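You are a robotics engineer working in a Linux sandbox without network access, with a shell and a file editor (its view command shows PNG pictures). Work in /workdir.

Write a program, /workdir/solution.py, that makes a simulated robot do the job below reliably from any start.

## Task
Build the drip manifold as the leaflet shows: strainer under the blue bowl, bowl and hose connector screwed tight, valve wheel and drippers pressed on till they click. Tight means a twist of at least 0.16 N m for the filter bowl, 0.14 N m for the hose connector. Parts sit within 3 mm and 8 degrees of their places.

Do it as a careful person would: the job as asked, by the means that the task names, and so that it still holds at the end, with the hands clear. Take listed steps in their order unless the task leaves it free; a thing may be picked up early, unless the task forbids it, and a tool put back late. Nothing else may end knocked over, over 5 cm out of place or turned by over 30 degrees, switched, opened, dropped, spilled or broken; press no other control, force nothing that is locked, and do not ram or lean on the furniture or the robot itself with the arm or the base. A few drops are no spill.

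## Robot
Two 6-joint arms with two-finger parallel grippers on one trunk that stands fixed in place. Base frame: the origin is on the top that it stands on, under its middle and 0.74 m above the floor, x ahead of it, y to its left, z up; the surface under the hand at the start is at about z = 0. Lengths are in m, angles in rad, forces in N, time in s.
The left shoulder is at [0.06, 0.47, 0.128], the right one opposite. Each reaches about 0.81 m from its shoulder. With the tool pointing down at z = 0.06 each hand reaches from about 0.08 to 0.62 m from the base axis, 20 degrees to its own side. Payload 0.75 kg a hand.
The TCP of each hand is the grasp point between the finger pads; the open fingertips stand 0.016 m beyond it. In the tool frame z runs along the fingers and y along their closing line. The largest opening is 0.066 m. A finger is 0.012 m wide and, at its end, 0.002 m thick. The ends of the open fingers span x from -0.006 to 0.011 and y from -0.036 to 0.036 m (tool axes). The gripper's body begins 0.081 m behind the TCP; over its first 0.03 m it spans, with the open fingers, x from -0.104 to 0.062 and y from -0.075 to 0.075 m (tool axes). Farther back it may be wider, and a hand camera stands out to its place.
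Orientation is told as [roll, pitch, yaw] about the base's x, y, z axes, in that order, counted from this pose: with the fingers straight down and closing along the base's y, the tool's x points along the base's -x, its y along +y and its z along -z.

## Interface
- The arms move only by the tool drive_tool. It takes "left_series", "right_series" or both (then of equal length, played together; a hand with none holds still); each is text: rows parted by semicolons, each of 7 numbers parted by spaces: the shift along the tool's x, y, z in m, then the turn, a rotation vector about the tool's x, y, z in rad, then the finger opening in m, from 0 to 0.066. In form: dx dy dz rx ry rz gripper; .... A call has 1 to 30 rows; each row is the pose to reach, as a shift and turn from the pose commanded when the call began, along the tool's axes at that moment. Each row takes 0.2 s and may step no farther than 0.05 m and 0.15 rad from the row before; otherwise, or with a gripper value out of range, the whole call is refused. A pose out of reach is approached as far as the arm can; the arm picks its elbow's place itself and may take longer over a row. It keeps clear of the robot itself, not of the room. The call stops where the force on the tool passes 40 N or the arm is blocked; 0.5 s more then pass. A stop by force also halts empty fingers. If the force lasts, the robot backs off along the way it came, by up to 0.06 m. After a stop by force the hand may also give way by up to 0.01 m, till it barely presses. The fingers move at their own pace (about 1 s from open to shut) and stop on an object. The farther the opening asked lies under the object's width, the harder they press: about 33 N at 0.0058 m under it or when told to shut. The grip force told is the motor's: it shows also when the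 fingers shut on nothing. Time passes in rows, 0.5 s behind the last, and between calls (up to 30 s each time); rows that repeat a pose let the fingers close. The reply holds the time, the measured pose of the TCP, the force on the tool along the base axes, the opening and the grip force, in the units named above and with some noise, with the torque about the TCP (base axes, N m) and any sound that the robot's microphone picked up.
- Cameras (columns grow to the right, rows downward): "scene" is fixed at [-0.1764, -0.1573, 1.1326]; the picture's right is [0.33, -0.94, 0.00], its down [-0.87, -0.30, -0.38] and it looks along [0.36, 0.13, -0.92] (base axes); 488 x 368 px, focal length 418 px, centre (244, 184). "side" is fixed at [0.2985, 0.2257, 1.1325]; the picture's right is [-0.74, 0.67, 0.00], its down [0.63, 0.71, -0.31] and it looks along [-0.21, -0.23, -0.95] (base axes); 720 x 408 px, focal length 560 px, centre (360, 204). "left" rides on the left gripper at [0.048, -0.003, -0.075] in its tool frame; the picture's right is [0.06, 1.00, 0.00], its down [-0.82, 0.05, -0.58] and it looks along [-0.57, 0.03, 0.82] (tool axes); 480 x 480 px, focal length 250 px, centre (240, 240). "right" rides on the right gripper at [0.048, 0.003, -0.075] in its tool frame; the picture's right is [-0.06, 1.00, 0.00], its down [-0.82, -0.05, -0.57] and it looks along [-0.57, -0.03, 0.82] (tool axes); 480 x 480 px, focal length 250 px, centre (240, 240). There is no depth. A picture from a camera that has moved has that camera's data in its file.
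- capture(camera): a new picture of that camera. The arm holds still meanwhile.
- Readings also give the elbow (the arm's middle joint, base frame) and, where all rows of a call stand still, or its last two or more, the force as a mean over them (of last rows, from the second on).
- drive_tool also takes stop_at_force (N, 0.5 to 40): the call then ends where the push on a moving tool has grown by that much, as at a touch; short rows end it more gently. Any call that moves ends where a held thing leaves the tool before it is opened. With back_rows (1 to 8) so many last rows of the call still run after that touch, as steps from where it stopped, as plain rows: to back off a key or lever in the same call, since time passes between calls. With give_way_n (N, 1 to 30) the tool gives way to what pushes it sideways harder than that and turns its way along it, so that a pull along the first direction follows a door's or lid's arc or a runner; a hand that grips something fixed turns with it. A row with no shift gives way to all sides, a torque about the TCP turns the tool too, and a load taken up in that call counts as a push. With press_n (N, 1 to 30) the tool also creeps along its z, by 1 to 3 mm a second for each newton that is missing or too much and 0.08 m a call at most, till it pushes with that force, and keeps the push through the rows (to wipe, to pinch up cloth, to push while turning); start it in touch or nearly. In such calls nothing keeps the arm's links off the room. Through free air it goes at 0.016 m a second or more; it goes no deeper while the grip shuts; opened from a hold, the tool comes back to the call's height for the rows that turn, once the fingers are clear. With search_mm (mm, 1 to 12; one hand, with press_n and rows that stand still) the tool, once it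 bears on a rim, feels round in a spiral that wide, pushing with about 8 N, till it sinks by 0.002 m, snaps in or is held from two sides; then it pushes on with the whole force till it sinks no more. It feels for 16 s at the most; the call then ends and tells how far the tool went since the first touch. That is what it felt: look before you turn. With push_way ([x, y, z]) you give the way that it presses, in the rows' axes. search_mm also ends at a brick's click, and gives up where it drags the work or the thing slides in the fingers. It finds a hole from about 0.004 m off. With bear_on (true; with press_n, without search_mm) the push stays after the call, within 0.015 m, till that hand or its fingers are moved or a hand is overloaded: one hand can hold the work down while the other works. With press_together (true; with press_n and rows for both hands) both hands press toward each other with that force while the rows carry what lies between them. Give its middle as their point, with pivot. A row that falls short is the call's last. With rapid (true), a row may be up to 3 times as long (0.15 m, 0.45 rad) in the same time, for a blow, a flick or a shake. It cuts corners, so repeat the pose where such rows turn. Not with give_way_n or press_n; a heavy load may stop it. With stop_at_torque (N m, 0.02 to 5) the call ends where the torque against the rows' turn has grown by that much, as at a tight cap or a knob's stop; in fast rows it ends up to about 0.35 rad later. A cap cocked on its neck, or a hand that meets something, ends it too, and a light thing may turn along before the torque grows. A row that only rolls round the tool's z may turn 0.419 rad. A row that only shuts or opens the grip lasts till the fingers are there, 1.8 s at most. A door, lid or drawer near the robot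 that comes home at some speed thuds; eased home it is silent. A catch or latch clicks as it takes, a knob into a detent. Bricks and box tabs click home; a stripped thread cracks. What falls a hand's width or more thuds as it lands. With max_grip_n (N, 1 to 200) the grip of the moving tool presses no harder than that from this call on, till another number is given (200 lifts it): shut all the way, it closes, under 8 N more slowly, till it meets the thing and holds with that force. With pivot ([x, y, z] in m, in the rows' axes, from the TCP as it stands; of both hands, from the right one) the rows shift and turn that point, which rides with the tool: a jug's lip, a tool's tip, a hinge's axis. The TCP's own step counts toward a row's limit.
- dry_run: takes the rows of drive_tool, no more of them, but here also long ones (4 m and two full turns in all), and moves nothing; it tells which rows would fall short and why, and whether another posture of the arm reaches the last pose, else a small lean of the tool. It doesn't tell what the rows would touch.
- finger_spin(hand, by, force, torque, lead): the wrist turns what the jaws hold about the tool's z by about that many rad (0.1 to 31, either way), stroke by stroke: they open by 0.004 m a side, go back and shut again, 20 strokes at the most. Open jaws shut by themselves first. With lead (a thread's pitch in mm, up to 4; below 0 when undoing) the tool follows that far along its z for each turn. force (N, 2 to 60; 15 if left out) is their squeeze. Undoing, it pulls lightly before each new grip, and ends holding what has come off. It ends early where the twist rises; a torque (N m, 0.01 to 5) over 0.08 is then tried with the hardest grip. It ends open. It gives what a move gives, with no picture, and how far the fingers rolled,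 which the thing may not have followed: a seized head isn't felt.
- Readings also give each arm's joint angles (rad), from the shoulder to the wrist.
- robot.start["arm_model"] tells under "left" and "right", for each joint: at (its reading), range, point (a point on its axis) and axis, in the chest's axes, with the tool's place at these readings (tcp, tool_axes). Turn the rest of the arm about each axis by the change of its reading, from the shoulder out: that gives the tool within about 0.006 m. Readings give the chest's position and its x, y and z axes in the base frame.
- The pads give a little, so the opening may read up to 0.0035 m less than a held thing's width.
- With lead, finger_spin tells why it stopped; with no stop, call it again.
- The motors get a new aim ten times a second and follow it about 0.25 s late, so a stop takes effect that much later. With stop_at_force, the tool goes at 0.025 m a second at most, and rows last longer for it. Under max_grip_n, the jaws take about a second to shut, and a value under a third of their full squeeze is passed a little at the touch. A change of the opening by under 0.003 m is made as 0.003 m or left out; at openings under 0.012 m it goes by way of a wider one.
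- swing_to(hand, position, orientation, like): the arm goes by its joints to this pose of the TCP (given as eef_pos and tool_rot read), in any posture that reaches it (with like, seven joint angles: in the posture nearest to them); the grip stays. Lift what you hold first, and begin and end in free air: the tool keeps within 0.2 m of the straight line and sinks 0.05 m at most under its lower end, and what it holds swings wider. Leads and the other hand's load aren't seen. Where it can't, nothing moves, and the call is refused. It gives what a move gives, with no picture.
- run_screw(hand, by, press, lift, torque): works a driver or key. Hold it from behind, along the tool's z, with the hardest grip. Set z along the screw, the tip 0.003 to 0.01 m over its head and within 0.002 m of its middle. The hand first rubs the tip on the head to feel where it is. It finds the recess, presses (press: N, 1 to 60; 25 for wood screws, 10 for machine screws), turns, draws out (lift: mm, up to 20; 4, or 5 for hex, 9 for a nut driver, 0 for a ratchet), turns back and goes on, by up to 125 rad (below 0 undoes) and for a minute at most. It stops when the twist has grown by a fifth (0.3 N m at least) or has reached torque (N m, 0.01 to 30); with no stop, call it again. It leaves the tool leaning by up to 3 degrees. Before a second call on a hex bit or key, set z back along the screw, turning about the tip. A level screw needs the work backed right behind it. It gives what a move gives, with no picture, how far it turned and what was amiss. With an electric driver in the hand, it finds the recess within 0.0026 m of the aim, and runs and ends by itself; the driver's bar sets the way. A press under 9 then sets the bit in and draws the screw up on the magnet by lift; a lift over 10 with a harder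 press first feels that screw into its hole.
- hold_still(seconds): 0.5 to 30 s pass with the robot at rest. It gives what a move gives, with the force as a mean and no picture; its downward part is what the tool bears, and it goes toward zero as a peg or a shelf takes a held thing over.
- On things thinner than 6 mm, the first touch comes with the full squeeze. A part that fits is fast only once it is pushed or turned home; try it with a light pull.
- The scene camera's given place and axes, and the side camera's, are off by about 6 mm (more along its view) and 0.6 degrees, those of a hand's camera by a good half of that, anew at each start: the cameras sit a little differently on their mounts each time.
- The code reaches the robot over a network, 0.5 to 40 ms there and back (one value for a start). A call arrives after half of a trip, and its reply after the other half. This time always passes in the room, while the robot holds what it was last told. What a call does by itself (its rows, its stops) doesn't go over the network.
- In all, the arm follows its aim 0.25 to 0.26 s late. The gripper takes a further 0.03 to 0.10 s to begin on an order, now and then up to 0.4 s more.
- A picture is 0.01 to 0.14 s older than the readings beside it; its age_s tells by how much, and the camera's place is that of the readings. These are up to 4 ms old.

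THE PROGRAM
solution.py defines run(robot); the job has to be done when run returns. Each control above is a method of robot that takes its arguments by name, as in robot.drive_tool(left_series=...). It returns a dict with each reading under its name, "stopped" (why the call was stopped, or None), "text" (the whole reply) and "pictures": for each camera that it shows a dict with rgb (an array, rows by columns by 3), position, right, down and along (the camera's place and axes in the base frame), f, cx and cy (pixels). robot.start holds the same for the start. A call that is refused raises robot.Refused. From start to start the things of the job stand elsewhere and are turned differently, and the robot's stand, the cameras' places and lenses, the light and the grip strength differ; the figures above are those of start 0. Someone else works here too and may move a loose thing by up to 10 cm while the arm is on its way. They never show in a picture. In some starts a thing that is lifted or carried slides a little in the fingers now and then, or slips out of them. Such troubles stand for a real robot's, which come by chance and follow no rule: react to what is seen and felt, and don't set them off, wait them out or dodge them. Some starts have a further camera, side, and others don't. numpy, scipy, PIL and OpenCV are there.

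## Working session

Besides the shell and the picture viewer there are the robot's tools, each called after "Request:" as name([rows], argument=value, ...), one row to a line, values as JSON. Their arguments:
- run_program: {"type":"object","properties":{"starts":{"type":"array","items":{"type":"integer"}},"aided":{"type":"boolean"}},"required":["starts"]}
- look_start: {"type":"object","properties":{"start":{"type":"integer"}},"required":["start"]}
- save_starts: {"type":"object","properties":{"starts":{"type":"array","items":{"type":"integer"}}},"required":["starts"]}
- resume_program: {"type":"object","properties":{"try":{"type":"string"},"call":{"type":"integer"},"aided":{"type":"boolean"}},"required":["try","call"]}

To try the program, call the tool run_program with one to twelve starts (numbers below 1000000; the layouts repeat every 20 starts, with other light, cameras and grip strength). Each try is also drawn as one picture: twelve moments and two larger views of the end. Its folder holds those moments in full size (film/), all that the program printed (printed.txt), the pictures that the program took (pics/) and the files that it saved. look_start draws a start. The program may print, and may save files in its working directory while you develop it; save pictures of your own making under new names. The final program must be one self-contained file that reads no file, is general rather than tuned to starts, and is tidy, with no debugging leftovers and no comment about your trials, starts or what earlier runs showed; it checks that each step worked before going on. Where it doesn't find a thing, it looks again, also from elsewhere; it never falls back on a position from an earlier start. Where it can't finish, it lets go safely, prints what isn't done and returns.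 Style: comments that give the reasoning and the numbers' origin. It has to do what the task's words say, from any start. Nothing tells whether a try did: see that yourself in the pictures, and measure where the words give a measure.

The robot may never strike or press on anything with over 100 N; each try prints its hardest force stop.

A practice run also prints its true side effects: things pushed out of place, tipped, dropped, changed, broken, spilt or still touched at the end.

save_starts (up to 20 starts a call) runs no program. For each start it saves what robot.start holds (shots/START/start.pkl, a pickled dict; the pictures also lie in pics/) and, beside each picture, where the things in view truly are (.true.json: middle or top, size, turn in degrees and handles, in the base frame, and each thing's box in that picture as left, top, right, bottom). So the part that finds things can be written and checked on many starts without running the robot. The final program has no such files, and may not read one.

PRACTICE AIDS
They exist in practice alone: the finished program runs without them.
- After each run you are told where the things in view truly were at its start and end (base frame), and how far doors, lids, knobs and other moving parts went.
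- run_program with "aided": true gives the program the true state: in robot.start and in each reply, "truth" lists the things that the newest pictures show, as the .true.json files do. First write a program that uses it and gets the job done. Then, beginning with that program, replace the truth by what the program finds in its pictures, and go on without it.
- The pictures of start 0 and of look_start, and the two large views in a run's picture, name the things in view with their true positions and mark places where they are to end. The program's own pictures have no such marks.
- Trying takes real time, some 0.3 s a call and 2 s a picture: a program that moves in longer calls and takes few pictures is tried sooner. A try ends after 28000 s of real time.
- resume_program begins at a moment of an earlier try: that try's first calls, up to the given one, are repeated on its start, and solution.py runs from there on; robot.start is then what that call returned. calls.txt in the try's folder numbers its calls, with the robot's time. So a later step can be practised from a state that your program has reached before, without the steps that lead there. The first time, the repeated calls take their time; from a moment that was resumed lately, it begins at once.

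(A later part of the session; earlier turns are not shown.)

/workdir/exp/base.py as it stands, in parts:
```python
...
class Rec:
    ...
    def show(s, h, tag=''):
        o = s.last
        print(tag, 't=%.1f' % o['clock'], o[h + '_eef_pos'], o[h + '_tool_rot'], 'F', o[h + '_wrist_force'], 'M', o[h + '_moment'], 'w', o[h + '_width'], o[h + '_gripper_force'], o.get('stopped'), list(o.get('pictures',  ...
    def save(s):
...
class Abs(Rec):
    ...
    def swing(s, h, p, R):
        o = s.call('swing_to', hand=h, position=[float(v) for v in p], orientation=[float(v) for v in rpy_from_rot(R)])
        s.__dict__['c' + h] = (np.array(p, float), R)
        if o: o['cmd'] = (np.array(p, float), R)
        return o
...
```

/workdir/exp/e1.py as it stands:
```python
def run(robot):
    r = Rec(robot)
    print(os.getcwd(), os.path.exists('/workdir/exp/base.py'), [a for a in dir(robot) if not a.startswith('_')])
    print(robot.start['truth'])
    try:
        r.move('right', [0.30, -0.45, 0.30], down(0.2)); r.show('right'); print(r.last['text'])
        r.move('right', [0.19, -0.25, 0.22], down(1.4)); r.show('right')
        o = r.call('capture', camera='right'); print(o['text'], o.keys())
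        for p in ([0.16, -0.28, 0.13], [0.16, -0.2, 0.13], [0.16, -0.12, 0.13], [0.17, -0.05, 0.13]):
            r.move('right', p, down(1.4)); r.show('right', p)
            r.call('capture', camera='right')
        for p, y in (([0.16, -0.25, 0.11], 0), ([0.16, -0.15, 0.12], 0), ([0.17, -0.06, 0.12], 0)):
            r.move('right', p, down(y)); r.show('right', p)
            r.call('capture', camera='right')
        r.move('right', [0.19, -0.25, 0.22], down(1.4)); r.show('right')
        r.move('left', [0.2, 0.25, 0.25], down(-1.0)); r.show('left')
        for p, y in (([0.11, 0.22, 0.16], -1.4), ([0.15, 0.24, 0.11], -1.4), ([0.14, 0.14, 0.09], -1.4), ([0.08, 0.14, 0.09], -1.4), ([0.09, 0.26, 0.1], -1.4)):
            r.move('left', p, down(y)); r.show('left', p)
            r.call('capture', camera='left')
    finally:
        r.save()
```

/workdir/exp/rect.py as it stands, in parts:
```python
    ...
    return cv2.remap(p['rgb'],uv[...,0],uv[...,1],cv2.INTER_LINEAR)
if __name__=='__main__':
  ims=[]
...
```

```bash
cd /workdir; cat > exp/vis.py <<'E'
import numpy as np, cv2
from scipy.spatial.transform import Rotation as Rot
PAL = dict(bench=(120,155,195), slab=(165,165,160), black=(48,50,56), valve=(140,150,163), brass=(175,145,45), barb=(130,140,155),
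           steel=(200,203,208), wood=(230,200,140), yellow=(215,175,40), mesh=(115,115,125), blue=(35,85,190), orange=(220,110,35),
           white=(225,225,225), red=(190,35,35), green=(35,140,65), finger=(30,30,32), hole=(15,15,15))
NAMES = list(PAL); MAT = {n: i for i, n in enumerate(NAMES)}
LOGPAL = np.log(np.array(list(PAL.values()), float) + 20)
def unit(v): return v / np.linalg.norm(v, axis=-1, keepdims=True)
class View:
    def __init__(s, pic):
        s.rgb = pic['rgb']; s.f = pic['f']; s.c = np.array([pic['cx'], pic['cy']]) - 0.5
        s.R = Rot.from_matrix(np.stack([pic['right'], pic['down'], pic['along']], 1)).as_matrix(); s.t = np.array(pic['position'], float)
        s.R0, s.t0 = s.R.copy(), s.t.copy()
        s.log = np.log(cv2.GaussianBlur(s.rgb.astype(np.float32), (0, 0), 0.6) + 20)
        s.img = cv2.GaussianBlur(s.rgb.astype(np.float32), (0, 0), 0.6)
        s.mask = None
    def proj(s, X):
        Y = (X - s.t) @ s.R
        return s.c + s.f * Y[..., :2] / np.maximum(Y[..., 2:], 1e-3)
    def rays(s, uv):
        return unit(np.concatenate([(uv - s.c) / s.f, np.ones(uv.shape[:-1] + (1,))], -1) @ s.R.T)
def lathe(origin, axis, profile, owner=0):
    """profile rows: z0, r0, z1, r1, material"""
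    return [np.r_[origin, axis, z0, r0, z1, r1, MAT[m], owner] for z0, r0, z1, r1, m in profile]
def cast(o, d, F, B, floor=True):
    """nearest hit of rays: distance, material, owner"""
    F = np.asarray(F).reshape(-1, 12); n = len(d)
    T = [np.where(d[:, 2] < -1e-6, -o[2] / np.minimum(d[:, 2], -1e-6), 9.)[:, None] if floor else np.full((n, 1), 9.)]; M = [MAT['bench']]; W = [-1]
    with np.errstate(all='ignore'):
        if len(F):
            q = o - F[:, :3]; A = F[:, 3:6]; z0, r0, z1, r1 = F[:, 6:10].T
            oz = (q * A).sum(1); dz = d @ A.T; qd = d @ q.T
            k = (r1 - r0) / (z1 - z0); rr = r0 + k * (oz - z0)
            a0 = 1 - dz * dz; b0 = qd - oz * dz; c0 = (q * q).sum(1) - oz * oz
            a = a0 - (k * dz) ** 2; b = b0 - rr * k * dz; c = c0 - rr * rr
            t = (-b - np.sqrt(b * b - a * c)) / a; z = oz + t * dz
            best = np.where((z >= z0) & (z <= z1) & (t > 0), t, 99.)
            for zc, rc in ((z0, r0), (z1, r1)):
                t = (zc - oz) / dz
                best = np.where((t > 0) & (t < best) & ((a0 * t + 2 * b0) * t + c0 <= rc * rc), t, best)
            T.append(best); M += list(F[:, 10]); W += list(F[:, 11])
        for R, c, h, m, w in B:
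            q = (o - c) @ R; e = d @ R
            t1 = (-h - q) / e; t2 = (h - q) / e
            lo = np.minimum(t1, t2).max(1); hi = np.maximum(t1, t2).min(1)
            T.append(np.where((lo < hi) & (lo > 0), lo, 99.)[:, None]); M.append(MAT[m]); W.append(w)
    T = np.hstack(T); i = T.argmin(1)
    return T[np.arange(n), i], np.array(M, int)[i], np.array(W, int)[i]
def curves(o, F, B, step=0.002):
    """candidate edge points: position, tangent, owner"""
    X, Tn, W, I = [], [], [], []
    last = None
    for idx, f in enumerate(F):
        O, A, (z0, r0, z1, r1) = f[:3], f[3:6], f[6:10]
        q = o - O; oz = q @ A; e1 = q - oz * A; dist = np.linalg.norm(e1) + 1e-9; e1 = e1 / dist; e2 = np.cross(A, e1)
        for z, r in ((z0, r0), (z1, r1)):
            key = (*O, z, r)
            if key == last: continue
            last = key
            n = max(16, int(2 * np.pi * r / step + 0.37)); a = (np.arange(n) + 0.5) * 2 * np.pi / n
            c, s = np.cos(a)[:, None], np.sin(a)[:, None]
            X.append(O + z * A + r * (c * e1 + s * e2)); Tn.append(c * e2 - s * e1); W += [f[11]] * n; I += [idx] * n
        k = (r1 - r0) / (z1 - z0); c = np.clip((r0 + k * (oz - z0)) / dist, -1, 1)
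        n = int((z1 - z0) / step / 1.5 + 0.87); u = ((np.arange(n) + 0.5) / max(n, 1))[:, None]
        for sg in (-1, 1):
            e = c * e1 + sg * np.sqrt(1 - c * c) * e2
            X.append(O + (z0 + u * (z1 - z0)) * A + (r0 + u * (r1 - r0)) * e); Tn.append(np.tile(unit(A + k * e), (n, 1))); W += [f[11]] * n; I += [idx] * n
    for idx, (R, c, h, m, w) in enumerate(B):
        for ax in range(3):
            n = int(2 * h[ax] / step / 2 + 0.37); u = (np.arange(n) + 0.5) / max(n, 1) * 2 - 1
            for s1 in (-1, 1):
                for s2 in (-1, 1):
                    P = np.empty((n, 3)); P[:, ax] = u; P[:, (ax + 1) % 3] = s1; P[:, (ax + 2) % 3] = s2
                    X.append(c + (P * h) @ R.T); Tn.append(np.tile(R[:, ax], (n, 1))); W += [w] * n; I += [100 + idx] * n
    return np.vstack(X), np.vstack(Tn), np.array(W, int), np.array(I)
def edges(v, F, B, owners=None, step=0.002):
    X, T, W, I = curves(v.t, F, B, step)
    uv = v.proj(X); tg = unit(v.proj(X + 1e-4 * T) - uv + 1e-12); nr = np.stack([-tg[:, 1], tg[:, 0]], 1)
    H, Wd = v.rgb.shape[:2]
    ok = ((X - v.t) @ v.R[:, 2] > 0.02) & (uv > 3).all(1) & (uv < [Wd - 4, H - 4]).all(1)
    if owners is not None: ok &= np.isin(W, owners)
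    i = np.flatnonzero(ok)
    if v.mask is not None: i = i[~v.mask[uv[i, 1].round().astype(int), uv[i, 0].round().astype(int)]]
    n = len(i); offs = np.array([-0.15, 0.15, -2.0, 2.0])
    t, m, w = cast(v.t, v.rays((uv[i] + offs[:, None, None] * nr[i]).reshape(-1, 2)), F, B)
    t = t.reshape(4, n); m = m.reshape(4, n); d = np.linalg.norm(X[i] - v.t, axis=1)
    keep = (m[0] != m[1]) & (m[0] == m[2]) & (m[1] == m[3]) & (np.abs(t[:2].min(0) - d) < 0.004)
    i = i[keep]
    return dict(i=i, X=X[i], uv=uv[i], n=nr[i], a=m[0][keep], b=m[1][keep], own=W[i], prim=I[i])
def measure(v, E, reach):
    """offset of the best matching edge along each normal, and its strength"""
    s = np.arange(-reach - 2, reach + 2.01, 0.5); n = E['n']; tg = np.stack([n[:, 1], -n[:, 0]], 1)
    prof = 0
    for k in (-1, 0, 1):
        P = (E['uv'][:, None] + s[None, :, None] * n[:, None] + k * tg[:, None]).astype(np.float32)
        prof = prof + cv2.remap(v.img, P[..., 0], P[..., 1], cv2.INTER_LINEAR, borderMode=cv2.BORDER_REPLICATE) / 3
    c = LOGPAL[E['b']] - LOGPAL[E['a']]
    mean = c.mean(1, keepdims=True); chroma = c - mean
    # brightness counts little where the colours differ: shading and shadows change it
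    w = chroma + mean * np.where(np.linalg.norm(chroma, axis=1, keepdims=True) > 0.25, 0.1, 1)
    w = w / (w * c).sum(1, keepdims=True)
    lg = np.log(prof + 20)
    g = ((lg[:, 4:] - lg[:, :-4]) * w[:, None]).sum(2); s2 = s[2:-2]
    peak = np.zeros_like(g, bool); peak[:, 1:-1] = (g[:, 1:-1] >= g[:, :-2]) & (g[:, 1:-1] > g[:, 2:])
    score = np.where(peak, np.minimum(g, 0.8) * np.exp(-0.5 * (s2 / (reach * 0.8)) ** 2), 0)
    j = np.clip(score.argmax(1), 1, len(s2) - 2); r = np.arange(len(j))
    strength = np.where(score[r, j] > 0, g[r, j], 0)
    # the edge lies where the colour is half way between those on its two sides
    idx = np.clip(j[:, None] + 2 + np.arange(-4, 5), 0, len(s) - 1)
    loc = prof[r[:, None], idx]; d = loc[:, -1] - loc[:, 0]
    frac = ((loc - loc[:, :1]) * d[:, None]).sum(2) / np.maximum((d * d).sum(1), 1)[:, None]
    gl = np.maximum(np.diff(frac, axis=1), 0) ** 2
    off = s2[j] + (gl * (np.arange(8) - 3.5) * 0.5).sum(1) / np.maximum(gl.sum(1), 1e-9)
    return off, strength
def cam_jac(v, X, n):
    """d(offset along n)/d(camera turn about its centre, camera shift), base axes"""
    Y = (X - v.t) @ v.R
    g = v.f / Y[:, 2:] * np.c_[n, -(n * Y[:, :2]).sum(1) / Y[:, 2]] @ v.R.T
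    return np.hstack([-np.cross(X - v.t, g), -g])
def fit_cam(v, F, B, reaches=(10, 6, 3, 2), sig=(0.05, 0.01), owners=None):
    Rp, tp = v.R.copy(), v.t.copy()
    P = np.diag(np.r_[[sig[0] ** -2] * 3, [sig[1] ** -2] * 3])
    for reach in reaches:
        E = edges(v, F, B, owners); off, st = measure(v, E, reach)
        ok = st > 0.15; Jm = cam_jac(v, E['X'], E['n'])[ok]; r = off[ok]
        x0 = np.r_[Rot.from_matrix(v.R @ Rp.T).as_rotvec(), v.t - tp]; x = np.zeros(6)
        for sc in np.geomspace(reach * 0.7, max(0.5, reach * 0.2), 8):
            w = 1 / (1 + ((r - Jm @ x) / sc) ** 2) ** 2 / 4
            H = Jm.T @ (w[:, None] * Jm) + P
            x = np.linalg.solve(H, Jm.T @ (w * r) - P @ x0)
        v.R = Rot.from_rotvec(x[:3]).as_matrix() @ v.R; v.t = v.t + x[3:]
    res = r - Jm @ x
    return dict(n=len(off), good=(np.abs(res) < 1).sum(), rms=np.sqrt(np.mean(res[np.abs(res) < 1.5] ** 2)), cov=np.linalg.inv(H))
def draw(v, E, off=None, st=None, k=2, gamma=0.7):
    im = cv2.resize(((v.rgb / 255.) ** gamma * 255).astype(np.uint8), None, fx=k, fy=k, interpolation=cv2.INTER_CUBIC)
    for j, p in enumerate(E['uv']):
        col = (0, 255, 0) if off is None or (abs(off[j]) < 1 and st[j] > 0.15) else (255, 0, 0)
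        cv2.circle(im, tuple(((p + 0.5) * k * 16 - 8).astype(int)), 16, col, -1, cv2.LINE_AA, 4)
    return im
def crude_mask(v):
    m = np.zeros((480, 480), np.uint8)
    cv2.fillPoly(m, [np.array([[0,215],[150,168],[172,175],[172,215],[95,450],[40,480],[0,480]]), np.array([[480,205],[325,165],[310,170],[308,210],[400,450],[450,480],[480,480]])], 1)
    return m > 0
E
cat > exp/calman.py <<'E'
import sys; sys.path.insert(0,'/workdir/exp')
from vis import *
import pickle
np.set_printoptions(suppress=True,linewidth=200,precision=2)
P0=dict(zs=.02,L=.18,Wd=.05,zp=.036,rp=.0125,up=.168,ub=.034,db=.04,zc=.052,rc=.007,zb=.061,rb=.003,uv=-.021,rv=.016,zv=.056,zt=.068,rt=.004,
        uf=-.087,rf=.023,zf=.062,rn=.018,zn=.076,ui=-.148,ri=.0145,zi=.066,rj=.0125,zj=.08,u0=-.122,u1=.094,wc=.005,rk=.0135,vt=.032,bev=0.0)
def model(p,R=np.eye(3),t=np.zeros(3)):
    p=type('P',(),p); Z=R[:,2]; at=lambda u: t+R[:,0]*u
    F=lathe(t+Z*p.zp,R[:,0],[(p.ui,p.rp,p.up,p.rp,'black')])
    for u in (p.u0,p.u1): F+=lathe(t+Z*p.zp,R[:,0],[(u-p.wc,p.rk,u+p.wc,p.rk,'steel')])
    for k in range(4): F+=lathe(at(p.ub+k*p.db),Z,[(p.zp,p.rc,p.zc,p.rc,'black'),(p.zc,p.rb,p.zb-.0007,p.rb,'barb'),(p.zb-.0007,p.rb,p.zb,p.rb-.0007,'barb')])
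    F+=lathe(at(p.uv),Z,[(p.zs,p.rv,p.zv,p.rv,'valve'),(p.zv,p.rt,p.zt-.0008,p.rt,'brass'),(p.zt-.0008,p.rt,p.zt,p.rt-.0008,'brass')])
    F+=lathe(at(p.uf),Z,[(p.zs,p.rf,p.zf,p.rf,'black'),(p.zf,p.rn,p.zn-.001,p.rn,'black'),(p.zn-.001,p.rn,p.zn,p.rn-.001,'black')])
    F+=lathe(at(p.ui),Z,[(p.zs,p.ri,p.zi,p.ri,'black'),(p.zi,p.rj,p.zj-.001,p.rj,'black'),(p.zj-.001,p.rj,p.zj,p.rj-.001,'black')])
    B=[(R,t+Z*p.zs/2,np.array([p.L,p.Wd,p.zs/2]),'slab',0)]
    for u in (p.u0,p.u1): B.append((R,at(u)+Z*(p.zs+.0005),np.array([p.wc,p.vt,.0005]),'steel',0))
    return np.array(F),B
if __name__=='__main__':
    Rm=Rot.from_euler('z',-98,degrees=True).as_matrix(); tm=np.array([0.16,-0.173,0])
    V=[]
    for run in ('003','004'):
        L=pickle.load(open(f'/workdir/runs/{run}_start0/log.pkl','rb'))
        for i,(n,k,o) in enumerate(L):
            if n=='capture' and k['camera']=='right':
                v=View(o['pictures']['right']); v.mask=crude_mask(v); v.tag=(run,i); V.append(v)
    F,B=model(P0,Rm,tm)
    for v in V:
        best=None; R0,t0=v.R.copy(),v.t.copy()
        for a in ([0.015,0.03,-0.015],[0.03,0.05,-0.015],[0.0,0.015,0],[0.015,0.055,-0.02]):
            v.R=Rot.from_rotvec(a).as_matrix()@R0; v.t=t0+[0.002,-0.003,-0.004]
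            r=fit_cam(v,F,B,(14,10,6,3,2))
            if best is None or r['good']>best[0]['good']: best=(r,v.R,v.t)
        r,v.R,v.t=best
        print(v.tag,v.t0.round(3),np.degrees(Rot.from_matrix(v.R@v.R0.T).as_rotvec()),(v.t-v.t0)*1000,r['n'],r['good'],round(r['rms'],2))
    pickle.dump(V,open('/workdir/exp/V.pkl','wb'))
    ims=[]
    for v in [V[i] for i in (1,3,4,5,7,-8)]:
        E=edges(v,F,B); ims.append(draw(v,E,*measure(v,E,2))[:640,160:800])
    cv2.imwrite('/workdir/view/a.png',np.vstack([np.hstack(ims[:3]),np.hstack(ims[3:])])[...,::-1])
E
time python3 exp/calman.py
```

```text
('003', 3) [ 0.17 -0.3   0.3 ] [ 1.19  2.23 -0.09] [ 1.02 -4.62 -2.83] 622 433 0.62
('003', 5) [ 0.15 -0.32  0.2 ] [ 1.26  2.52 -0.98] [ 0.94 -4.78 -4.06] 698 459 0.56
('003', 7) [ 0.14 -0.25  0.2 ] [ 1.    2.38 -1.03] [ 1.38 -4.36 -3.35] 573 379 0.62
('003', 9) [ 0.15 -0.17  0.21] [ 0.48  2.79 -0.84] [ 3.92 -4.12 -2.54] 336 232 0.54
('003', 11) [ 0.16 -0.1   0.2 ] [ 1.2   2.04 -0.85] [ 2.46 -8.58 -0.18] 246 156 0.52
('003', 13) [ 0.11 -0.24  0.18] [ 0.36  1.87 -1.03] [-0.36 -3.7  -3.64] 401 274 0.61
('003', 15) [ 0.11 -0.15  0.2 ] [ 1.45  2.78 -1.02] [ 3.43 -9.1  -2.08] 431 256 0.65
('003', 17) [ 0.12 -0.06  0.2 ] [-0.51  2.56 -1.1 ] [ 3.88 -2.86 -0.27] 353 177 0.6
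('004', 4) [ 0.15 -0.3   0.2 ] [ 0.88  2.54 -1.09] [ 1.75 -4.31 -3.63] 614 416 0.59
('004', 13) [ 0.16 -0.3   0.19] [ 0.98  2.58 -1.1 ] [ 1.59 -3.94 -3.92] 613 411 0.63
('004', 20) [ 0.15 -0.29  0.19] [ 1.06  2.38 -1.12] [ 1.11 -4.37 -3.96] 609 406 0.59
('004', 27) [ 0.14 -0.29  0.19] [ 1.03  2.27 -1.13] [ 0.3  -4.51 -3.73] 616 415 0.54
('004', 31) [ 0.15 -0.3   0.19] [ 1.1   2.36 -1.12] [ 0.75 -4.47 -3.9 ] 616 425 0.54
('004', 38) [ 0.15 -0.29  0.19] [ 1.06  2.44 -1.11] [ 1.28 -4.15 -3.79] 605 407 0.57
('004', 45) [ 0.15 -0.29  0.19] [ 1.11  2.44 -1.1 ] [ 0.96 -4.2  -3.96] 607 401 0.57
('004', 52) [ 0.15 -0.3   0.19] [ 1.14  2.46 -1.1 ] [ 0.9  -4.96 -3.94] 642 427 0.56
('004', 56) [ 0.15 -0.3   0.19] [ 1.13  2.46 -1.1 ] [ 0.9  -4.77 -4.09] 622 422 0.57
('004', 63) [ 0.15 -0.3   0.2 ] [ 1.14  2.36 -1.02] [ 0.8  -4.45 -3.93] 630 422 0.59
('004', 70) [ 0.15 -0.3   0.2 ] [ 1.03  2.45 -1.06] [ 1.29 -4.62 -3.83] 613 409 0.58
('004', 77) [ 0.15 -0.3   0.18] [ 1.06  2.4  -1.17] [ 1.06 -4.36 -4.06] 606 393 0.58
('004', 81) [ 0.15 -0.3   0.19] [ 1.08  2.41 -1.15] [ 1.04 -4.49 -3.99] 616 406 0.58
('004', 83) [ 0.16 -0.11  0.2 ] [ 1.37  2.37 -0.92] [ 3.06 -8.72 -1.5 ] 275 185 0.59
('004', 92) [ 0.17 -0.11  0.2 ] [ 1.63  2.37 -0.62] [ 3.19 -8.69 -1.97] 276 195 0.55
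('004', 99) [ 0.16 -0.1   0.2 ] [ 1.43  2.33 -0.97] [ 3.14 -8.54 -1.56] 264 180 0.58
('004', 106) [ 0.15 -0.1   0.2 ] [ 1.41  2.86 -0.81] [ 4.88 -8.31 -1.4 ] 263 157 0.64
('004', 110) [ 0.16 -0.11  0.2 ] [ 1.36  2.31 -1.03] [ 2.98 -8.25 -1.  ] 269 183 0.56
('004', 117) [ 0.16 -0.1   0.2 ] [ 1.4   2.19 -1.01] [ 3.11 -8.24 -0.47] 252 161 0.66
('004', 124) [ 0.16 -0.1   0.19] [ 1.38  2.35 -1.06] [ 3.4  -7.88 -1.14] 265 171 0.6
('004', 131) [ 0.16 -0.11  0.19] [ 1.29  2.22 -1.1 ] [ 2.82 -7.91 -1.31] 288 181 0.58
('004', 135) [ 0.16 -0.11  0.2 ] [ 1.34  2.23 -0.98] [ 2.63 -7.98 -1.37] 272 183 0.59
('004', 142) [ 0.16 -0.11  0.21] [ 1.4   2.37 -0.93] [ 3.15 -8.34 -1.04] 267 184 0.64
('004', 149) [ 0.16 -0.11  0.2 ] [ 1.46  2.47 -0.99] [ 3.51 -8.38 -1.25] 261 176 0.64
('004', 156) [ 0.16 -0.11  0.19] [ 1.32  2.3  -1.11] [ 3.18 -7.85 -0.84] 263 172 0.57
('004', 160) [ 0.16 -0.11  0.2 ] [ 1.31  2.29 -1.05] [ 2.96 -7.9  -1.12] 269 179 0.58
('004', 162) [ 0.15 -0.34  0.17] [ 2.31  1.24 -0.99] [-1.26 -4.46 -9.84] 703 370 0.67
('004', 164) [ 0.14 -0.27  0.17] [ 0.96  2.31 -1.33] [ 1.11 -4.66 -3.7 ] 576 367 0.61
('004', 166) [ 0.15 -0.2   0.18] [ 0.45  2.43 -1.15] [ 2.44 -4.1  -2.9 ] 405 244 0.56
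('004', 168) [ 0.16 -0.13  0.19] [ 0.58  2.5  -0.85] [ 3.19 -4.33 -2.73] 314 177 0.52
('004', 170) [ 0.17 -0.07  0.18] [ 1.33  1.93 -0.83] [ 3.04 -8.01  0.17] 192 114 0.44
('004', 172) [ 0.14 -0.05  0.2 ] [ 0.24  3.57 -0.63] [ 7.9  -8.16  0.23] 287 171 0.6
('004', 174) [ 0.15 -0.02  0.19] [ 0.19  2.86 -0.53] [ 4.7  -8.81  0.  ] 322 191 0.52
('004', 176) [ 0.12 -0.11  0.18] [-0.97  2.73 -1.83] [ 2.27 -3.94 -0.48] 388 189 0.57
('004', 178) [ 0.11 -0.24  0.16] [-0.45  0.39 -1.69] [-2.26 -6.49 -9.46] 316 202 0.55
('004', 180) [ 0.15 -0.2   0.28] [ 1.24  2.35 -0.2 ] [ 2.93 -4.63 -1.05] 532 375 0.55
('004', 182) [ 0.17 -0.17  0.28] [ 1.23  2.53 -0.32] [ 2.65 -5.59 -3.58] 569 401 0.63
('004', 184) [ 0.18 -0.23  0.2 ] [ 0.97  2.93 -1.13] [ 0.97 -3.26 -6.09] 334 228 0.53
('004', 186) [ 0.19 -0.13  0.2 ] [ 0.81  2.62 -0.94] [ 1.02 -4.4  -4.85] 333 194 0.53
('004', 188) [ 0.17 -0.26  0.17] [ 1.3   2.96 -1.51] [-0.8  -4.43 -7.14] 393 215 0.48
real	0m28.728s
user	0m36.930s
sys	0m5.535s
```

View /workdir/view/a.png

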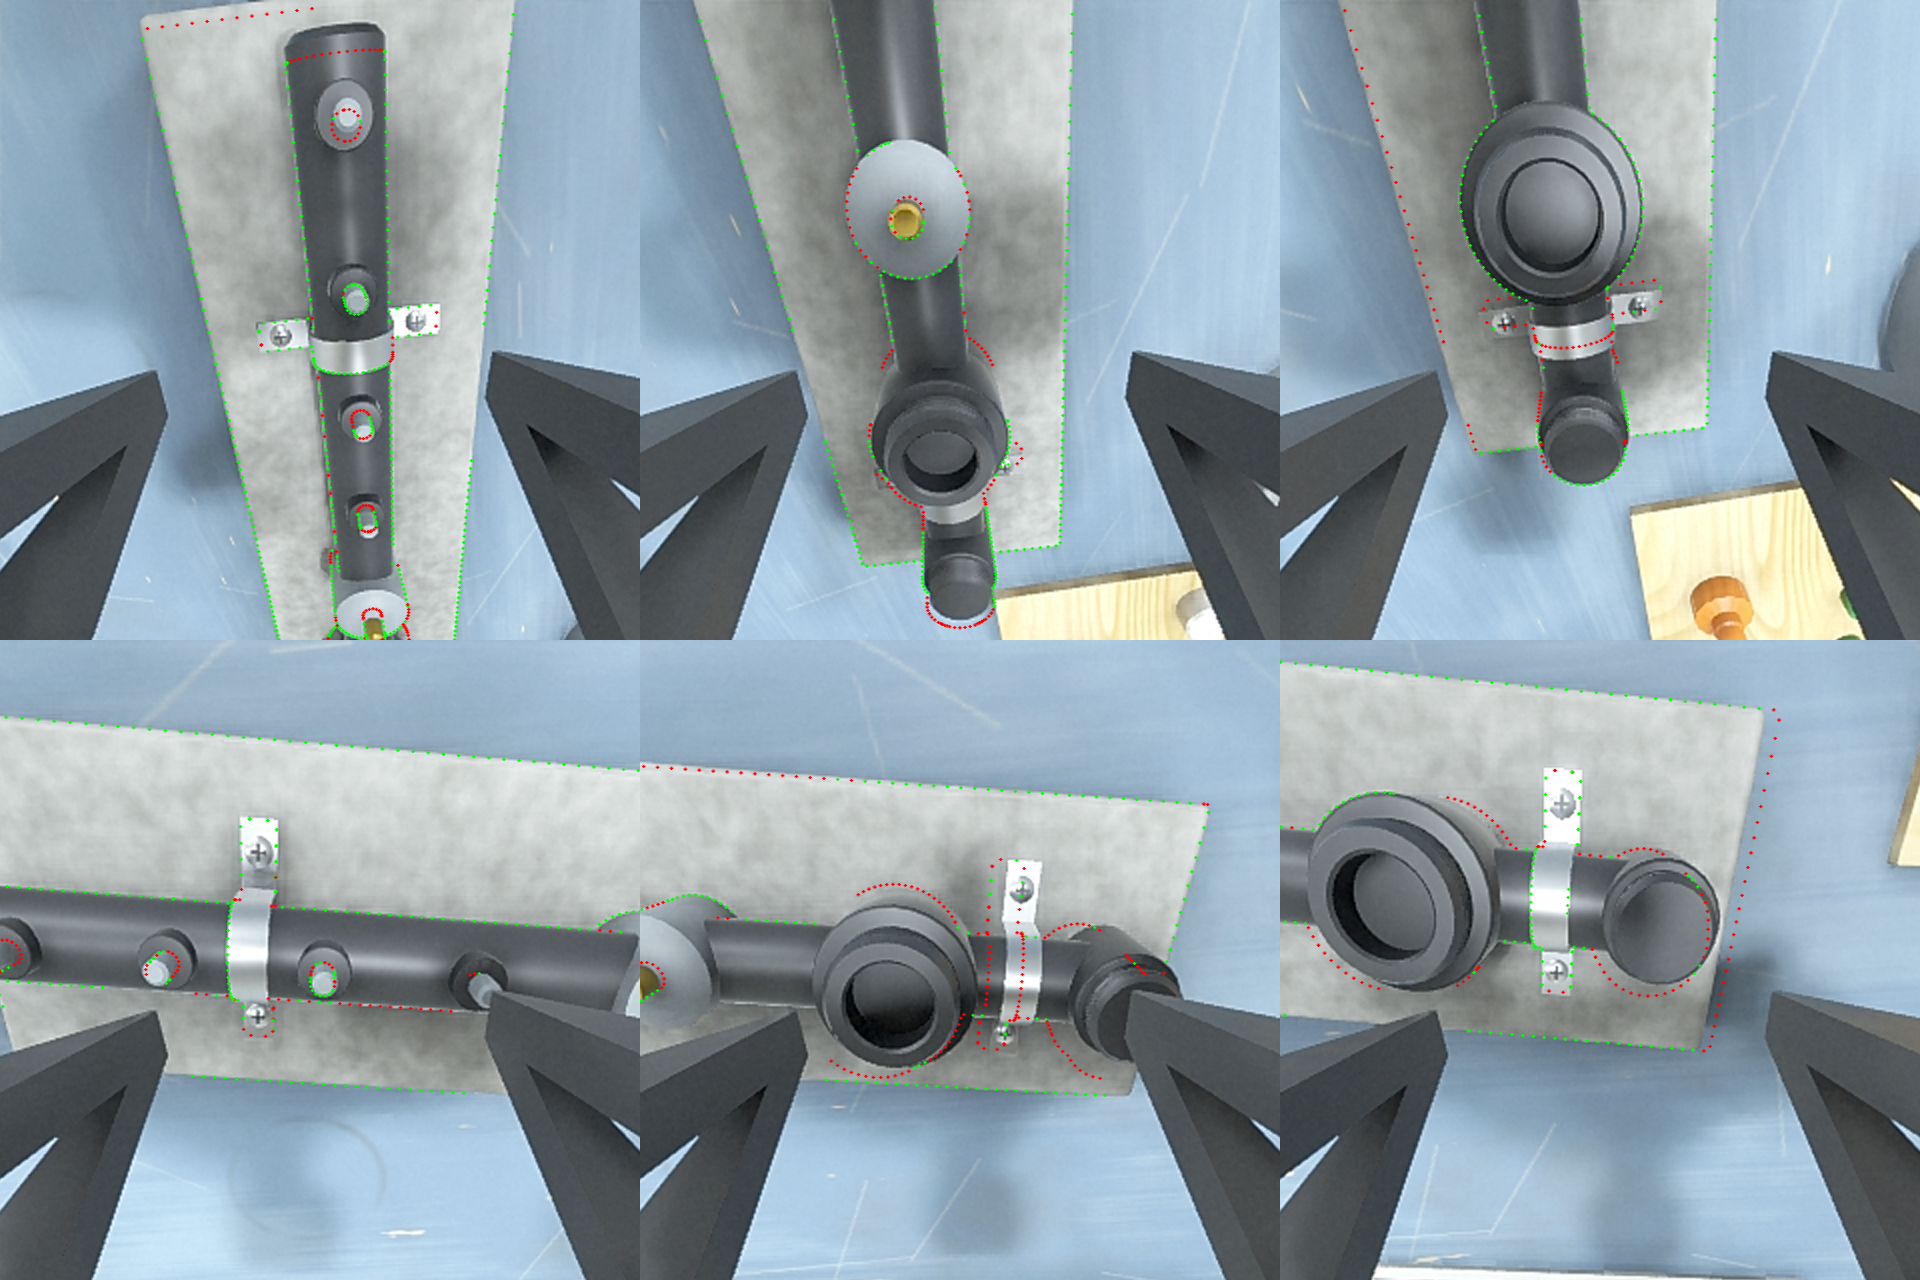

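```bash
cd /workdir; python3 - <<'E'
s=open('exp/calman.py').read()
s=s.replace("F+=lathe(at(p.uf),Z,[(p.zs,p.rf,p.zf,p.rf,'black'),","F+=lathe(at(p.uf),Z,[(p.zs,p.rf0,p.zf0,p.rf,'black'),(p.zf0,p.rf,p.zf,p.rf,'black'),")
s=s.replace("bev=0.0)","rf0=.019,zf0=.026)").replace("up=.168,ub=.034,db=.04","up=.172,ub=.033,db=.041").replace("u0=-.122,u1=.094","u0=-.124,u1=.094").replace("uf=-.087","uf=-.086").replace("uv=-.021","uv=-.022").replace("ui=-.148","ui=-.149").replace("zs=.02,","zs=.021,")
open('exp/calman.py','w').write(s)
E
cat > exp/calman2.py <<'E'
import sys; sys.path.insert(0,'/workdir/exp')
from calman import *
V=pickle.load(open('/workdir/exp/V.pkl','rb'))
V=V[:9]+V[21:22]+V[-14:]
Rm=Rot.from_euler('z',-98,degrees=True).as_matrix(); tm=np.array([0.16,-0.173,0])
for v in V:
    v.R=Rot.from_rotvec(np.radians([1.05,2.4,-1.0])).as_matrix()@v.R0; v.t=v.t0+[0.002,-0.0045,-0.0033]; v.Rp=v.R.copy(); v.tp=v.t.copy()
p=dict(P0); keys=[k for k in p if k not in ('L','zj')]; K=len(keys)
for it,reach in enumerate([8,8,8,6,6,5,4,4,3,3,2,2,2,2]):
    F,B=model(p,Rm,tm); Ms=[model({**p,k:p[k]+1e-7},Rm,tm) for k in keys]
    rows=[];rs=[];prims=[]
    for j,v in enumerate(V):
        E=edges(v,F,B); off,st=measure(v,E,reach); ok=st>0.15
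        Jc=cam_jac(v,E['X'],E['n']); g=-Jc[:,3:]
        Jm=np.zeros((len(off),K+6*len(V))); Jm[:,K+6*j:K+6*j+6]=Jc
        for a,(F2,B2) in enumerate(Ms):
            Jm[:,a]=((curves(v.t,F2,B2)[0][E['i']]-E['X'])*g).sum(1)/1e-7
        rows.append(Jm[ok]); rs.append(off[ok]); prims.append(np.c_[E['prim'],E['a'],E['b']][ok])
    Jm=np.vstack(rows); r=np.concatenate(rs); x=np.zeros(Jm.shape[1])
    sr,st_=(0.0005,0.0002) if it<5 else (0.01,0.003)
    Pd=np.r_[np.full(K,1/0.002**2),np.tile([sr**-2]*3+[st_**-2]*3,len(V))]
    x0=np.r_[np.zeros(K),np.concatenate([np.r_[Rot.from_matrix(v.R@v.Rp.T).as_rotvec(),v.t-v.tp] for v in V])]
    for sc in np.geomspace(reach,max(0.5,reach*.3),6):
        w=1/(1+((r-Jm@x)/sc)**2)**2/4
        x=np.linalg.solve(Jm.T@(w[:,None]*Jm)+np.diag(Pd),Jm.T@(w*r)-Pd*x0)
    for a,k in enumerate(keys): p[k]+=x[a]
    for j,v in enumerate(V):
        e=x[K+6*j:K+6*j+6]; v.R=Rot.from_rotvec(e[:3]).as_matrix()@v.R; v.t=v.t+e[3:]
    res=r-Jm@x
    print(it,len(r),(abs(res)<1).mean().round(3),np.median(abs(res)).round(3))
print({k:round(float(x)*1000,2) for k,x in p.items()})
for v in V: print(v.tag,v.t0.round(3),np.degrees(Rot.from_matrix(v.R@v.R0.T).as_rotvec()),(v.t-v.t0)*1000)
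pickle.dump((p,V),open('/workdir/exp/V2.pkl','wb'))
F,B=model(p,Rm,tm); ims=[]
for v in [V[i] for i in (1,3,4,5,7,-8)]:
    E=edges(v,F,B); ims.append(draw(v,E,*measure(v,E,2))[:640,160:800])
cv2.imwrite('/workdir/view/a.png',np.vstack([np.hstack(ims[:3]),np.hstack(ims[3:])])[...,::-1])
E
time python3 exp/calman2.py
```

```text
0 9447 0.563 0.798
1 9750 0.581 0.732
2 9817 0.581 0.733
3 9843 0.585 0.724
4 9825 0.59 0.717
5 9399 0.845 0.269
6 9495 0.87 0.25
7 9488 0.869 0.254
8 9331 0.89 0.237
9 9303 0.893 0.234
10 9094 0.914 0.218
11 9020 0.917 0.215
12 9010 0.92 0.214
13 9025 0.92 0.212
{'zs': 21.5, 'L': 180.0, 'Wd': 49.44, 'zp': 38.52, 'rp': 11.93, 'up': 169.16, 'ub': 33.15, 'db': 40.25, 'zc': 47.31, 'rc': 9.01, 'zb': 64.72, 'rb': 2.98, 'uv': -22.13, 'rv': 15.85, 'zv': 56.62, 'zt': 70.48, 'rt': 3.6, 'uf': -90.4, 'rf': 22.87, 'zf': 59.7, 'rn': 16.73, 'zn': 72.95, 'ui': -155.78, 'ri': 14.73, 'zi': 60.46, 'rj': 2.21, 'zj': 80.0, 'u0': -126.77, 'u1': 93.45, 'wc': 5.09, 'rk': 13.69, 'vt': 32.32, 'rf0': 20.91, 'zf0': 53.21}
('003', 3) [ 0.17 -0.3   0.3 ] [ 1.26  2.48 -0.15] [ 2.09 -3.82 -4.29]
('003', 5) [ 0.15 -0.32  0.2 ] [ 1.12  2.48 -0.96] [ 0.95 -2.49 -4.61]
('003', 7) [ 0.14 -0.25  0.2 ] [ 0.79  2.41 -1.  ] [ 1.59 -3.2  -3.8 ]
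('003', 9) [ 0.15 -0.17  0.21] [ 0.8   2.48 -0.8 ] [ 3.25 -3.82 -3.47]
('003', 11) [ 0.16 -0.1   0.2 ] [ 0.84  2.48 -0.61] [ 4.16 -4.34 -3.19]
('003', 13) [ 0.11 -0.24  0.18] [ 0.66  2.32 -1.04] [ 1.45 -4.32 -2.11]
('003', 15) [ 0.11 -0.15  0.2 ] [ 0.51  2.23 -1.  ] [ 2.26 -6.01 -1.81]
('003', 17) [ 0.12 -0.06  0.2 ] [ 0.58  2.29 -0.68] [ 3.58 -6.46 -0.47]
('004', 4) [ 0.15 -0.3   0.2 ] [ 0.91  2.41 -1.08] [ 1.47 -2.91 -4.15]
('004', 83) [ 0.16 -0.11  0.2 ] [ 0.86  2.47 -0.65] [ 3.89 -4.24 -3.18]
('004', 162) [ 0.15 -0.34  0.17] [ 1.25  2.28 -1.18] [ 0.57 -1.73 -5.61]
('004', 164) [ 0.14 -0.27  0.17] [ 0.8   2.35 -1.3 ] [ 1.34 -3.36 -4.07]
('004', 166) [ 0.15 -0.2   0.18] [ 0.71  2.42 -1.1 ] [ 2.8  -3.16 -3.6 ]
('004', 168) [ 0.16 -0.13  0.19] [ 0.86  2.47 -0.84] [ 3.38 -3.96 -3.29]
('004', 170) [ 0.17 -0.07  0.18] [ 0.77  2.51 -0.69] [ 4.72 -3.6  -2.41]
('004', 172) [ 0.14 -0.05  0.2 ] [ 0.64  2.34 -0.51] [ 4.91 -4.62 -1.3 ]
('004', 174) [ 0.15 -0.02  0.19] [ 0.48  2.46 -0.58] [ 4.36 -5.24 -0.49]
('004', 176) [ 0.12 -0.11  0.18] [ 0.14  2.34 -1.21] [ 2.4  -6.53 -2.49]
('004', 178) [ 0.11 -0.24  0.16] [ 0.6  2.3 -1.3] [ 1.76 -3.9  -4.44]
('004', 180) [ 0.15 -0.2   0.28] [ 1.33  2.36 -0.26] [ 3.27 -5.3  -0.45]
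('004', 182) [ 0.17 -0.17  0.28] [ 1.03  2.67 -0.37] [ 3.35 -4.49 -3.38]
('004', 184) [ 0.18 -0.23  0.2 ] [ 0.86  2.86 -1.03] [ 0.7  -2.84 -5.81]
('004', 186) [ 0.19 -0.13  0.2 ] [ 1.01  2.81 -0.94] [ 1.59 -4.   -5.3 ]
('004', 188) [ 0.17 -0.26  0.17] [ 0.73  2.87 -1.26] [-0.83 -2.63 -6.19]
real	0m49.714s
user	1m1.343s
sys	0m1.071s
```

View /workdir/view/a.png

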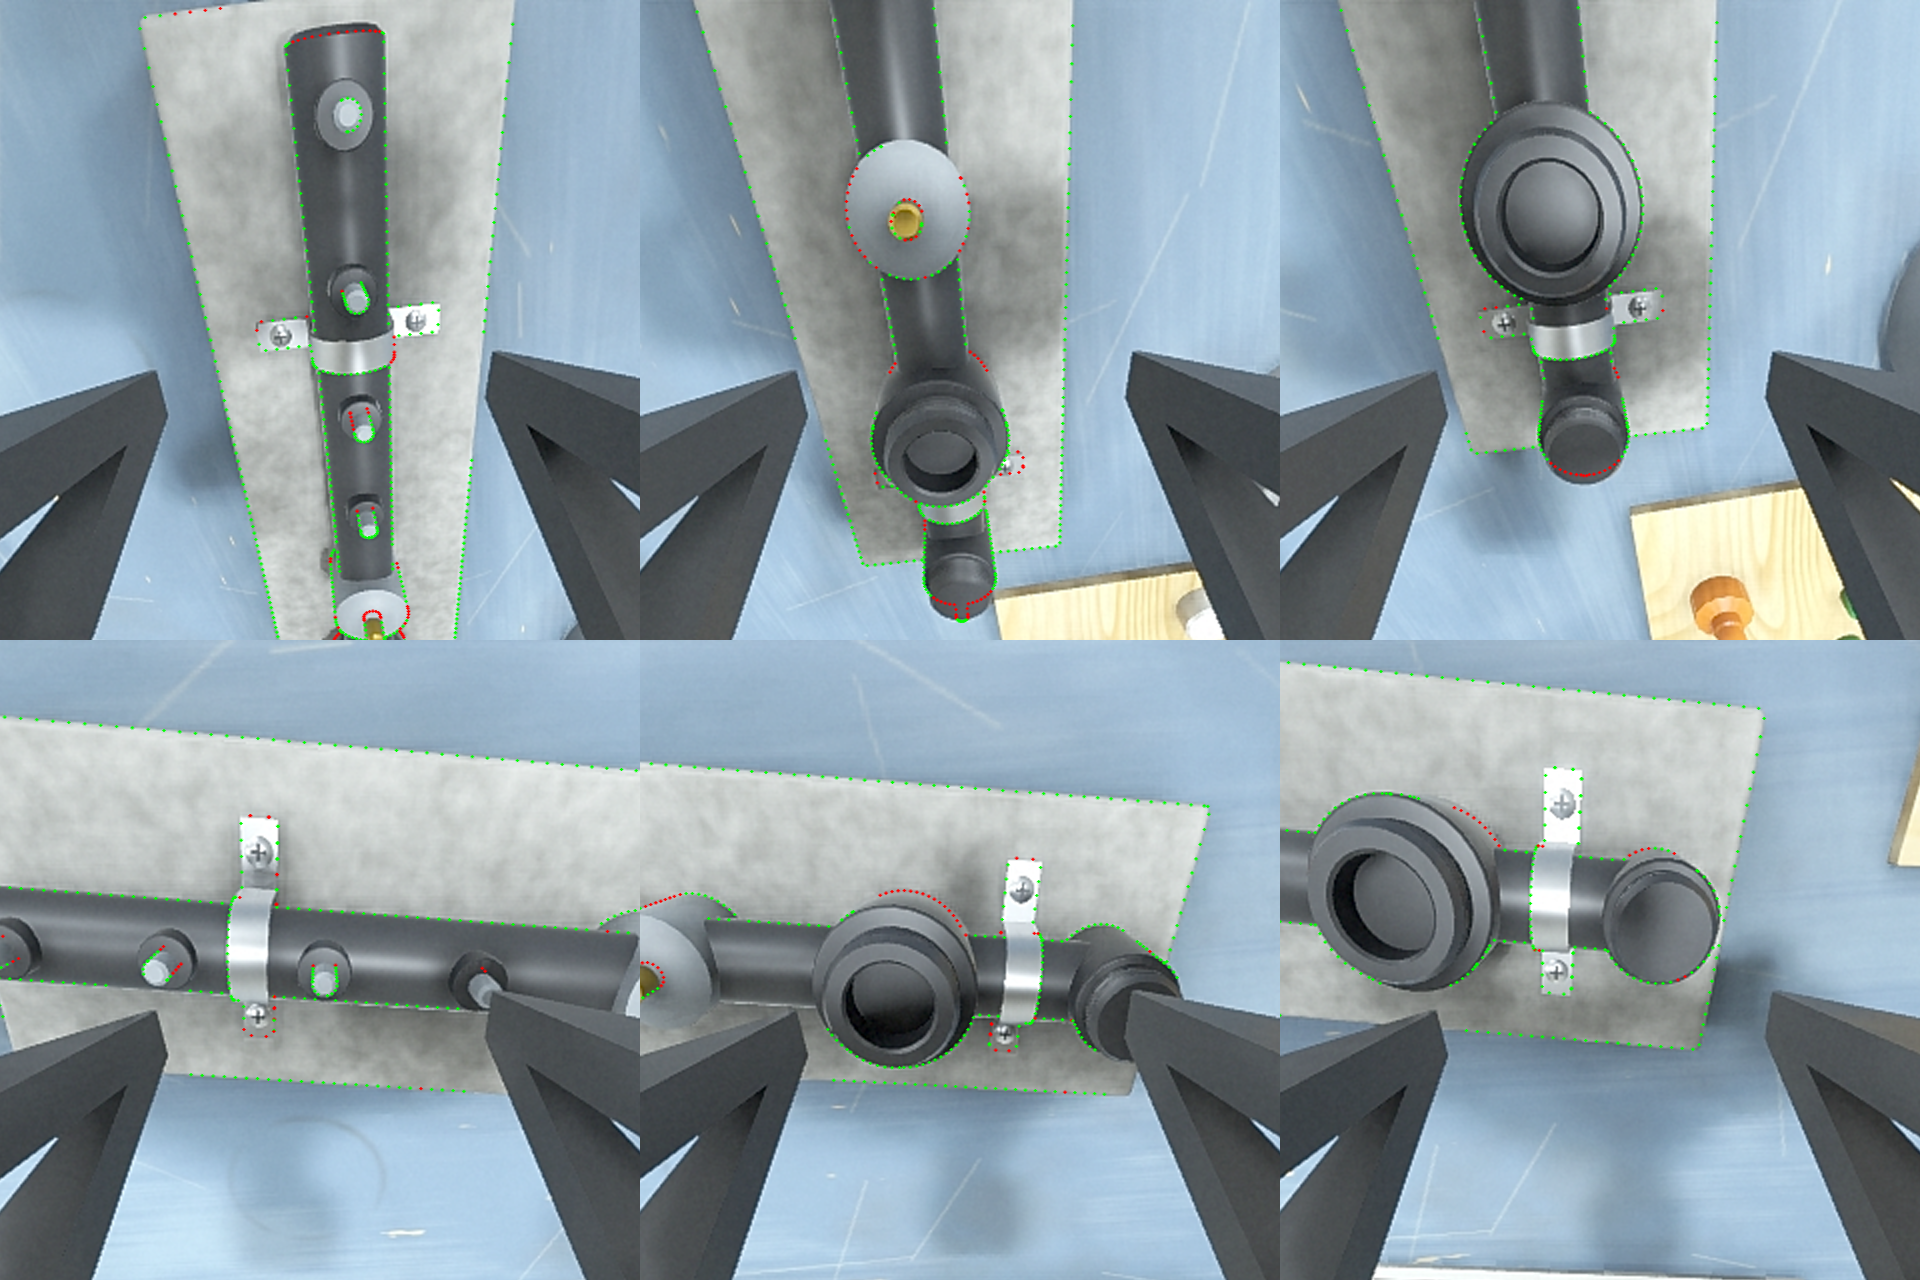

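```bash
cd /workdir; python3 - <<'E'
s=open('exp/calman.py').read()
s=s.replace("(p.zs,p.rf0,p.zf0,p.rf,'black'),","(p.zs,p.rf0,p.zf0,p.rf0,'black'),")
s=s.replace("(p.ui,p.rp,p.up,p.rp,'black')","(p.ui,p.rp,p.up-.002,p.rp,'black'),(p.up-.002,p.rp,p.up,p.rp-.002,'black')")
open('exp/calman.py','w').write(s)
s=open('exp/calman2.py').read()
s=s.replace("V=pickle.load(open('/workdir/exp/V.pkl','rb'))\nV=V[:9]+V[21:22]+V[-14:]","p,V=pickle.load(open('/workdir/exp/V2.pkl','rb'))")
s=s.replace("    v.R=Rot.from_rotvec(np.radians([1.05,2.4,-1.0])).as_matrix()@v.R0; v.t=v.t0+[0.002,-0.0045,-0.0033]; ","    ")
s=s.replace("p=dict(P0); keys=[k for k in p if k not in ('L','zj')]","""p.update(zc=.055,rc=.007,rj=.0125,zj=.074,rf0=.015,zf0=.028,up=.171,L=.1795,zv=.058,zt=.071)
F,B=model(p,Rm,tm)
L=pickle.load(open('/workdir/runs/003_start0/log.pkl','rb'))
rng=np.random.default_rng(0)
for i,(n,k,o) in enumerate(L):
    if n=='capture' and k['camera']=='left':
        v=View(o['pictures']['left']); v.mask=crude_mask(v); v.tag=('L',i); best=None
        for a in range(25):
            v.R=Rot.from_rotvec(rng.normal(0,.03,3)).as_matrix()@v.R0; v.t=v.t0.copy()
            r=fit_cam(v,F,B,(14,10,6,3,2),sig=(0.05,0.005))
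            if best is None or r['good']>best[0]['good']: best=(r,v.R,v.t)
        r,v.R,v.t=best; v.Rp=v.R.copy(); v.tp=v.t.copy(); V.append(v); print(r['n'],r['good'])
keys=[k for k in p if k not in ('L','rc','rf0')]""")
s=s.replace("[8,8,8,6,6,5,4,4,3,3,2,2,2,2]","[5,5,4,4,3,3,2,2,2,2]").replace("if it<5","if it<0").replace("pickle.dump((p,V),open('/workdir/exp/V2.pkl'","pickle.dump((p,V),open('/workdir/exp/V3.pkl'")
s=s.replace("for v in [V[i] for i in (1,3,4,5,7,-8)]:","for v in [V[i] for i in (1,3,16,6)]:")
s=s.replace("cv2.imwrite(","for v in [V[-3],V[-2]]:\n    E=edges(v,F,B); ims.append(draw(v,E,*measure(v,E,2),k=3)[800:1440,360:1000])\ncv2.imwrite(")
open('exp/calman3.py','w').write(s)
E
time python3 exp/calman3.py
```

```text
623 443
449 297
420 262
522 251
474 232
0 12088 0.839 0.274
1 12102 0.839 0.277
2 12027 0.854 0.269
3 12053 0.858 0.269
4 11951 0.876 0.251
5 11940 0.879 0.247
6 11684 0.897 0.229
7 11642 0.899 0.228
8 11618 0.899 0.229
9 11621 0.9 0.228
{'zs': 23.93, 'L': 179.5, 'Wd': 49.15, 'zp': 40.21, 'rp': 11.91, 'up': 169.75, 'ub': 32.34, 'db': 40.18, 'zc': 57.32, 'rc': 7.0, 'zb': 66.06, 'rb': 3.0, 'uv': -22.68, 'rv': 15.8, 'zv': 58.4, 'zt': 72.09, 'rt': 3.6, 'uf': -90.68, 'rf': 22.72, 'zf': 61.72, 'rn': 16.75, 'zn': 74.58, 'ui': -155.51, 'ri': 14.64, 'zi': 61.92, 'rj': 11.99, 'zj': 73.2, 'u0': -126.81, 'u1': 92.55, 'wc': 5.06, 'rk': 13.77, 'vt': 32.08, 'rf0': 15.0, 'zf0': 32.6}
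('003', 3) [ 0.17 -0.3   0.3 ] [ 1.38  2.55 -0.13] [ 2.36 -3.25 -3.94]
('003', 5) [ 0.15 -0.32  0.2 ] [ 1.16  2.49 -0.95] [ 1.09 -1.59 -3.42]
('003', 7) [ 0.14 -0.25  0.2 ] [ 0.76  2.4  -1.  ] [ 1.68 -2.27 -2.47]
('003', 9) [ 0.15 -0.17  0.21] [ 0.73  2.53 -0.8 ] [ 3.54 -2.93 -2.22]
('003', 11) [ 0.16 -0.1   0.2 ] [ 0.73  2.58 -0.57] [ 4.54 -3.72 -1.87]
('003', 13) [ 0.11 -0.24  0.18] [ 0.56  2.07 -1.05] [ 1.04 -3.26 -1.03]
('003', 15) [ 0.11 -0.15  0.2 ] [ 0.37  2.06 -1.01] [ 2.12 -5.06 -0.8 ]
('003', 17) [ 0.12 -0.06  0.2 ] [ 0.49  2.28 -0.71] [ 3.84 -6.11  0.62]
('004', 4) [ 0.15 -0.3   0.2 ] [ 0.95  2.41 -1.07] [ 1.61 -2.02 -2.93]
('004', 83) [ 0.16 -0.11  0.2 ] [ 0.78  2.52 -0.63] [ 4.13 -3.64 -1.83]
('004', 162) [ 0.15 -0.34  0.17] [ 1.25  2.31 -1.15] [ 0.76 -1.1  -4.04]
('004', 164) [ 0.14 -0.27  0.17] [ 0.79  2.33 -1.29] [ 1.43 -2.42 -2.68]
('004', 166) [ 0.15 -0.2   0.18] [ 0.65  2.42 -1.1 ] [ 2.93 -2.31 -2.11]
('004', 168) [ 0.16 -0.13  0.19] [ 0.77  2.53 -0.82] [ 3.67 -3.29 -1.86]
('004', 170) [ 0.17 -0.07  0.18] [ 0.6   2.6  -0.64] [ 4.97 -2.99 -0.97]
('004', 172) [ 0.14 -0.05  0.2 ] [ 0.48  2.44 -0.55] [ 5.39 -4.07 -0.03]
('004', 174) [ 0.15 -0.02  0.19] [ 0.32  2.52 -0.57] [ 4.63 -4.96  0.71]
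('004', 176) [ 0.12 -0.11  0.18] [ 0.01  2.14 -1.26] [ 2.22 -5.68 -1.42]
('004', 178) [ 0.11 -0.24  0.16] [-0.06  1.87 -1.56] [ 0.32 -5.85 -2.88]
('004', 180) [ 0.15 -0.2   0.28] [ 1.44  2.41 -0.25] [ 3.55 -5.17  0.41]
('004', 182) [ 0.17 -0.17  0.28] [ 0.99  2.86 -0.34] [ 4.16 -3.7  -2.43]
('004', 184) [ 0.18 -0.23  0.2 ] [ 0.79  3.09 -1.03] [ 1.31 -1.84 -4.71]
('004', 186) [ 0.19 -0.13  0.2 ] [ 0.97  2.95 -0.91] [ 1.96 -3.39 -4.18]
('004', 188) [ 0.17 -0.26  0.17] [ 0.77  3.04 -1.29] [-0.44 -1.84 -5.03]
('L', 21) [0.1  0.27 0.23] [ 0.78 -1.68  0.75] [ 6.17  0.35 -4.04]
('L', 23) [0.14 0.28 0.18] [ 1.1  -1.36  0.57] [ 4.67  1.46 -2.13]
('L', 25) [0.13 0.19 0.16] [ 0.9  -1.74  0.44] [ 4.4   0.31 -2.38]
('L', 27) [0.07 0.18 0.16] [ 0.48 -3.16  0.35] [ 4.53 -1.17 -6.6 ]
('L', 29) [0.08 0.3  0.17] [ 0.88 -1.29  0.76] [ 4.98  1.21 -1.58]
real	0m56.025s
user	1m23.190s
sys	0m4.796s
```

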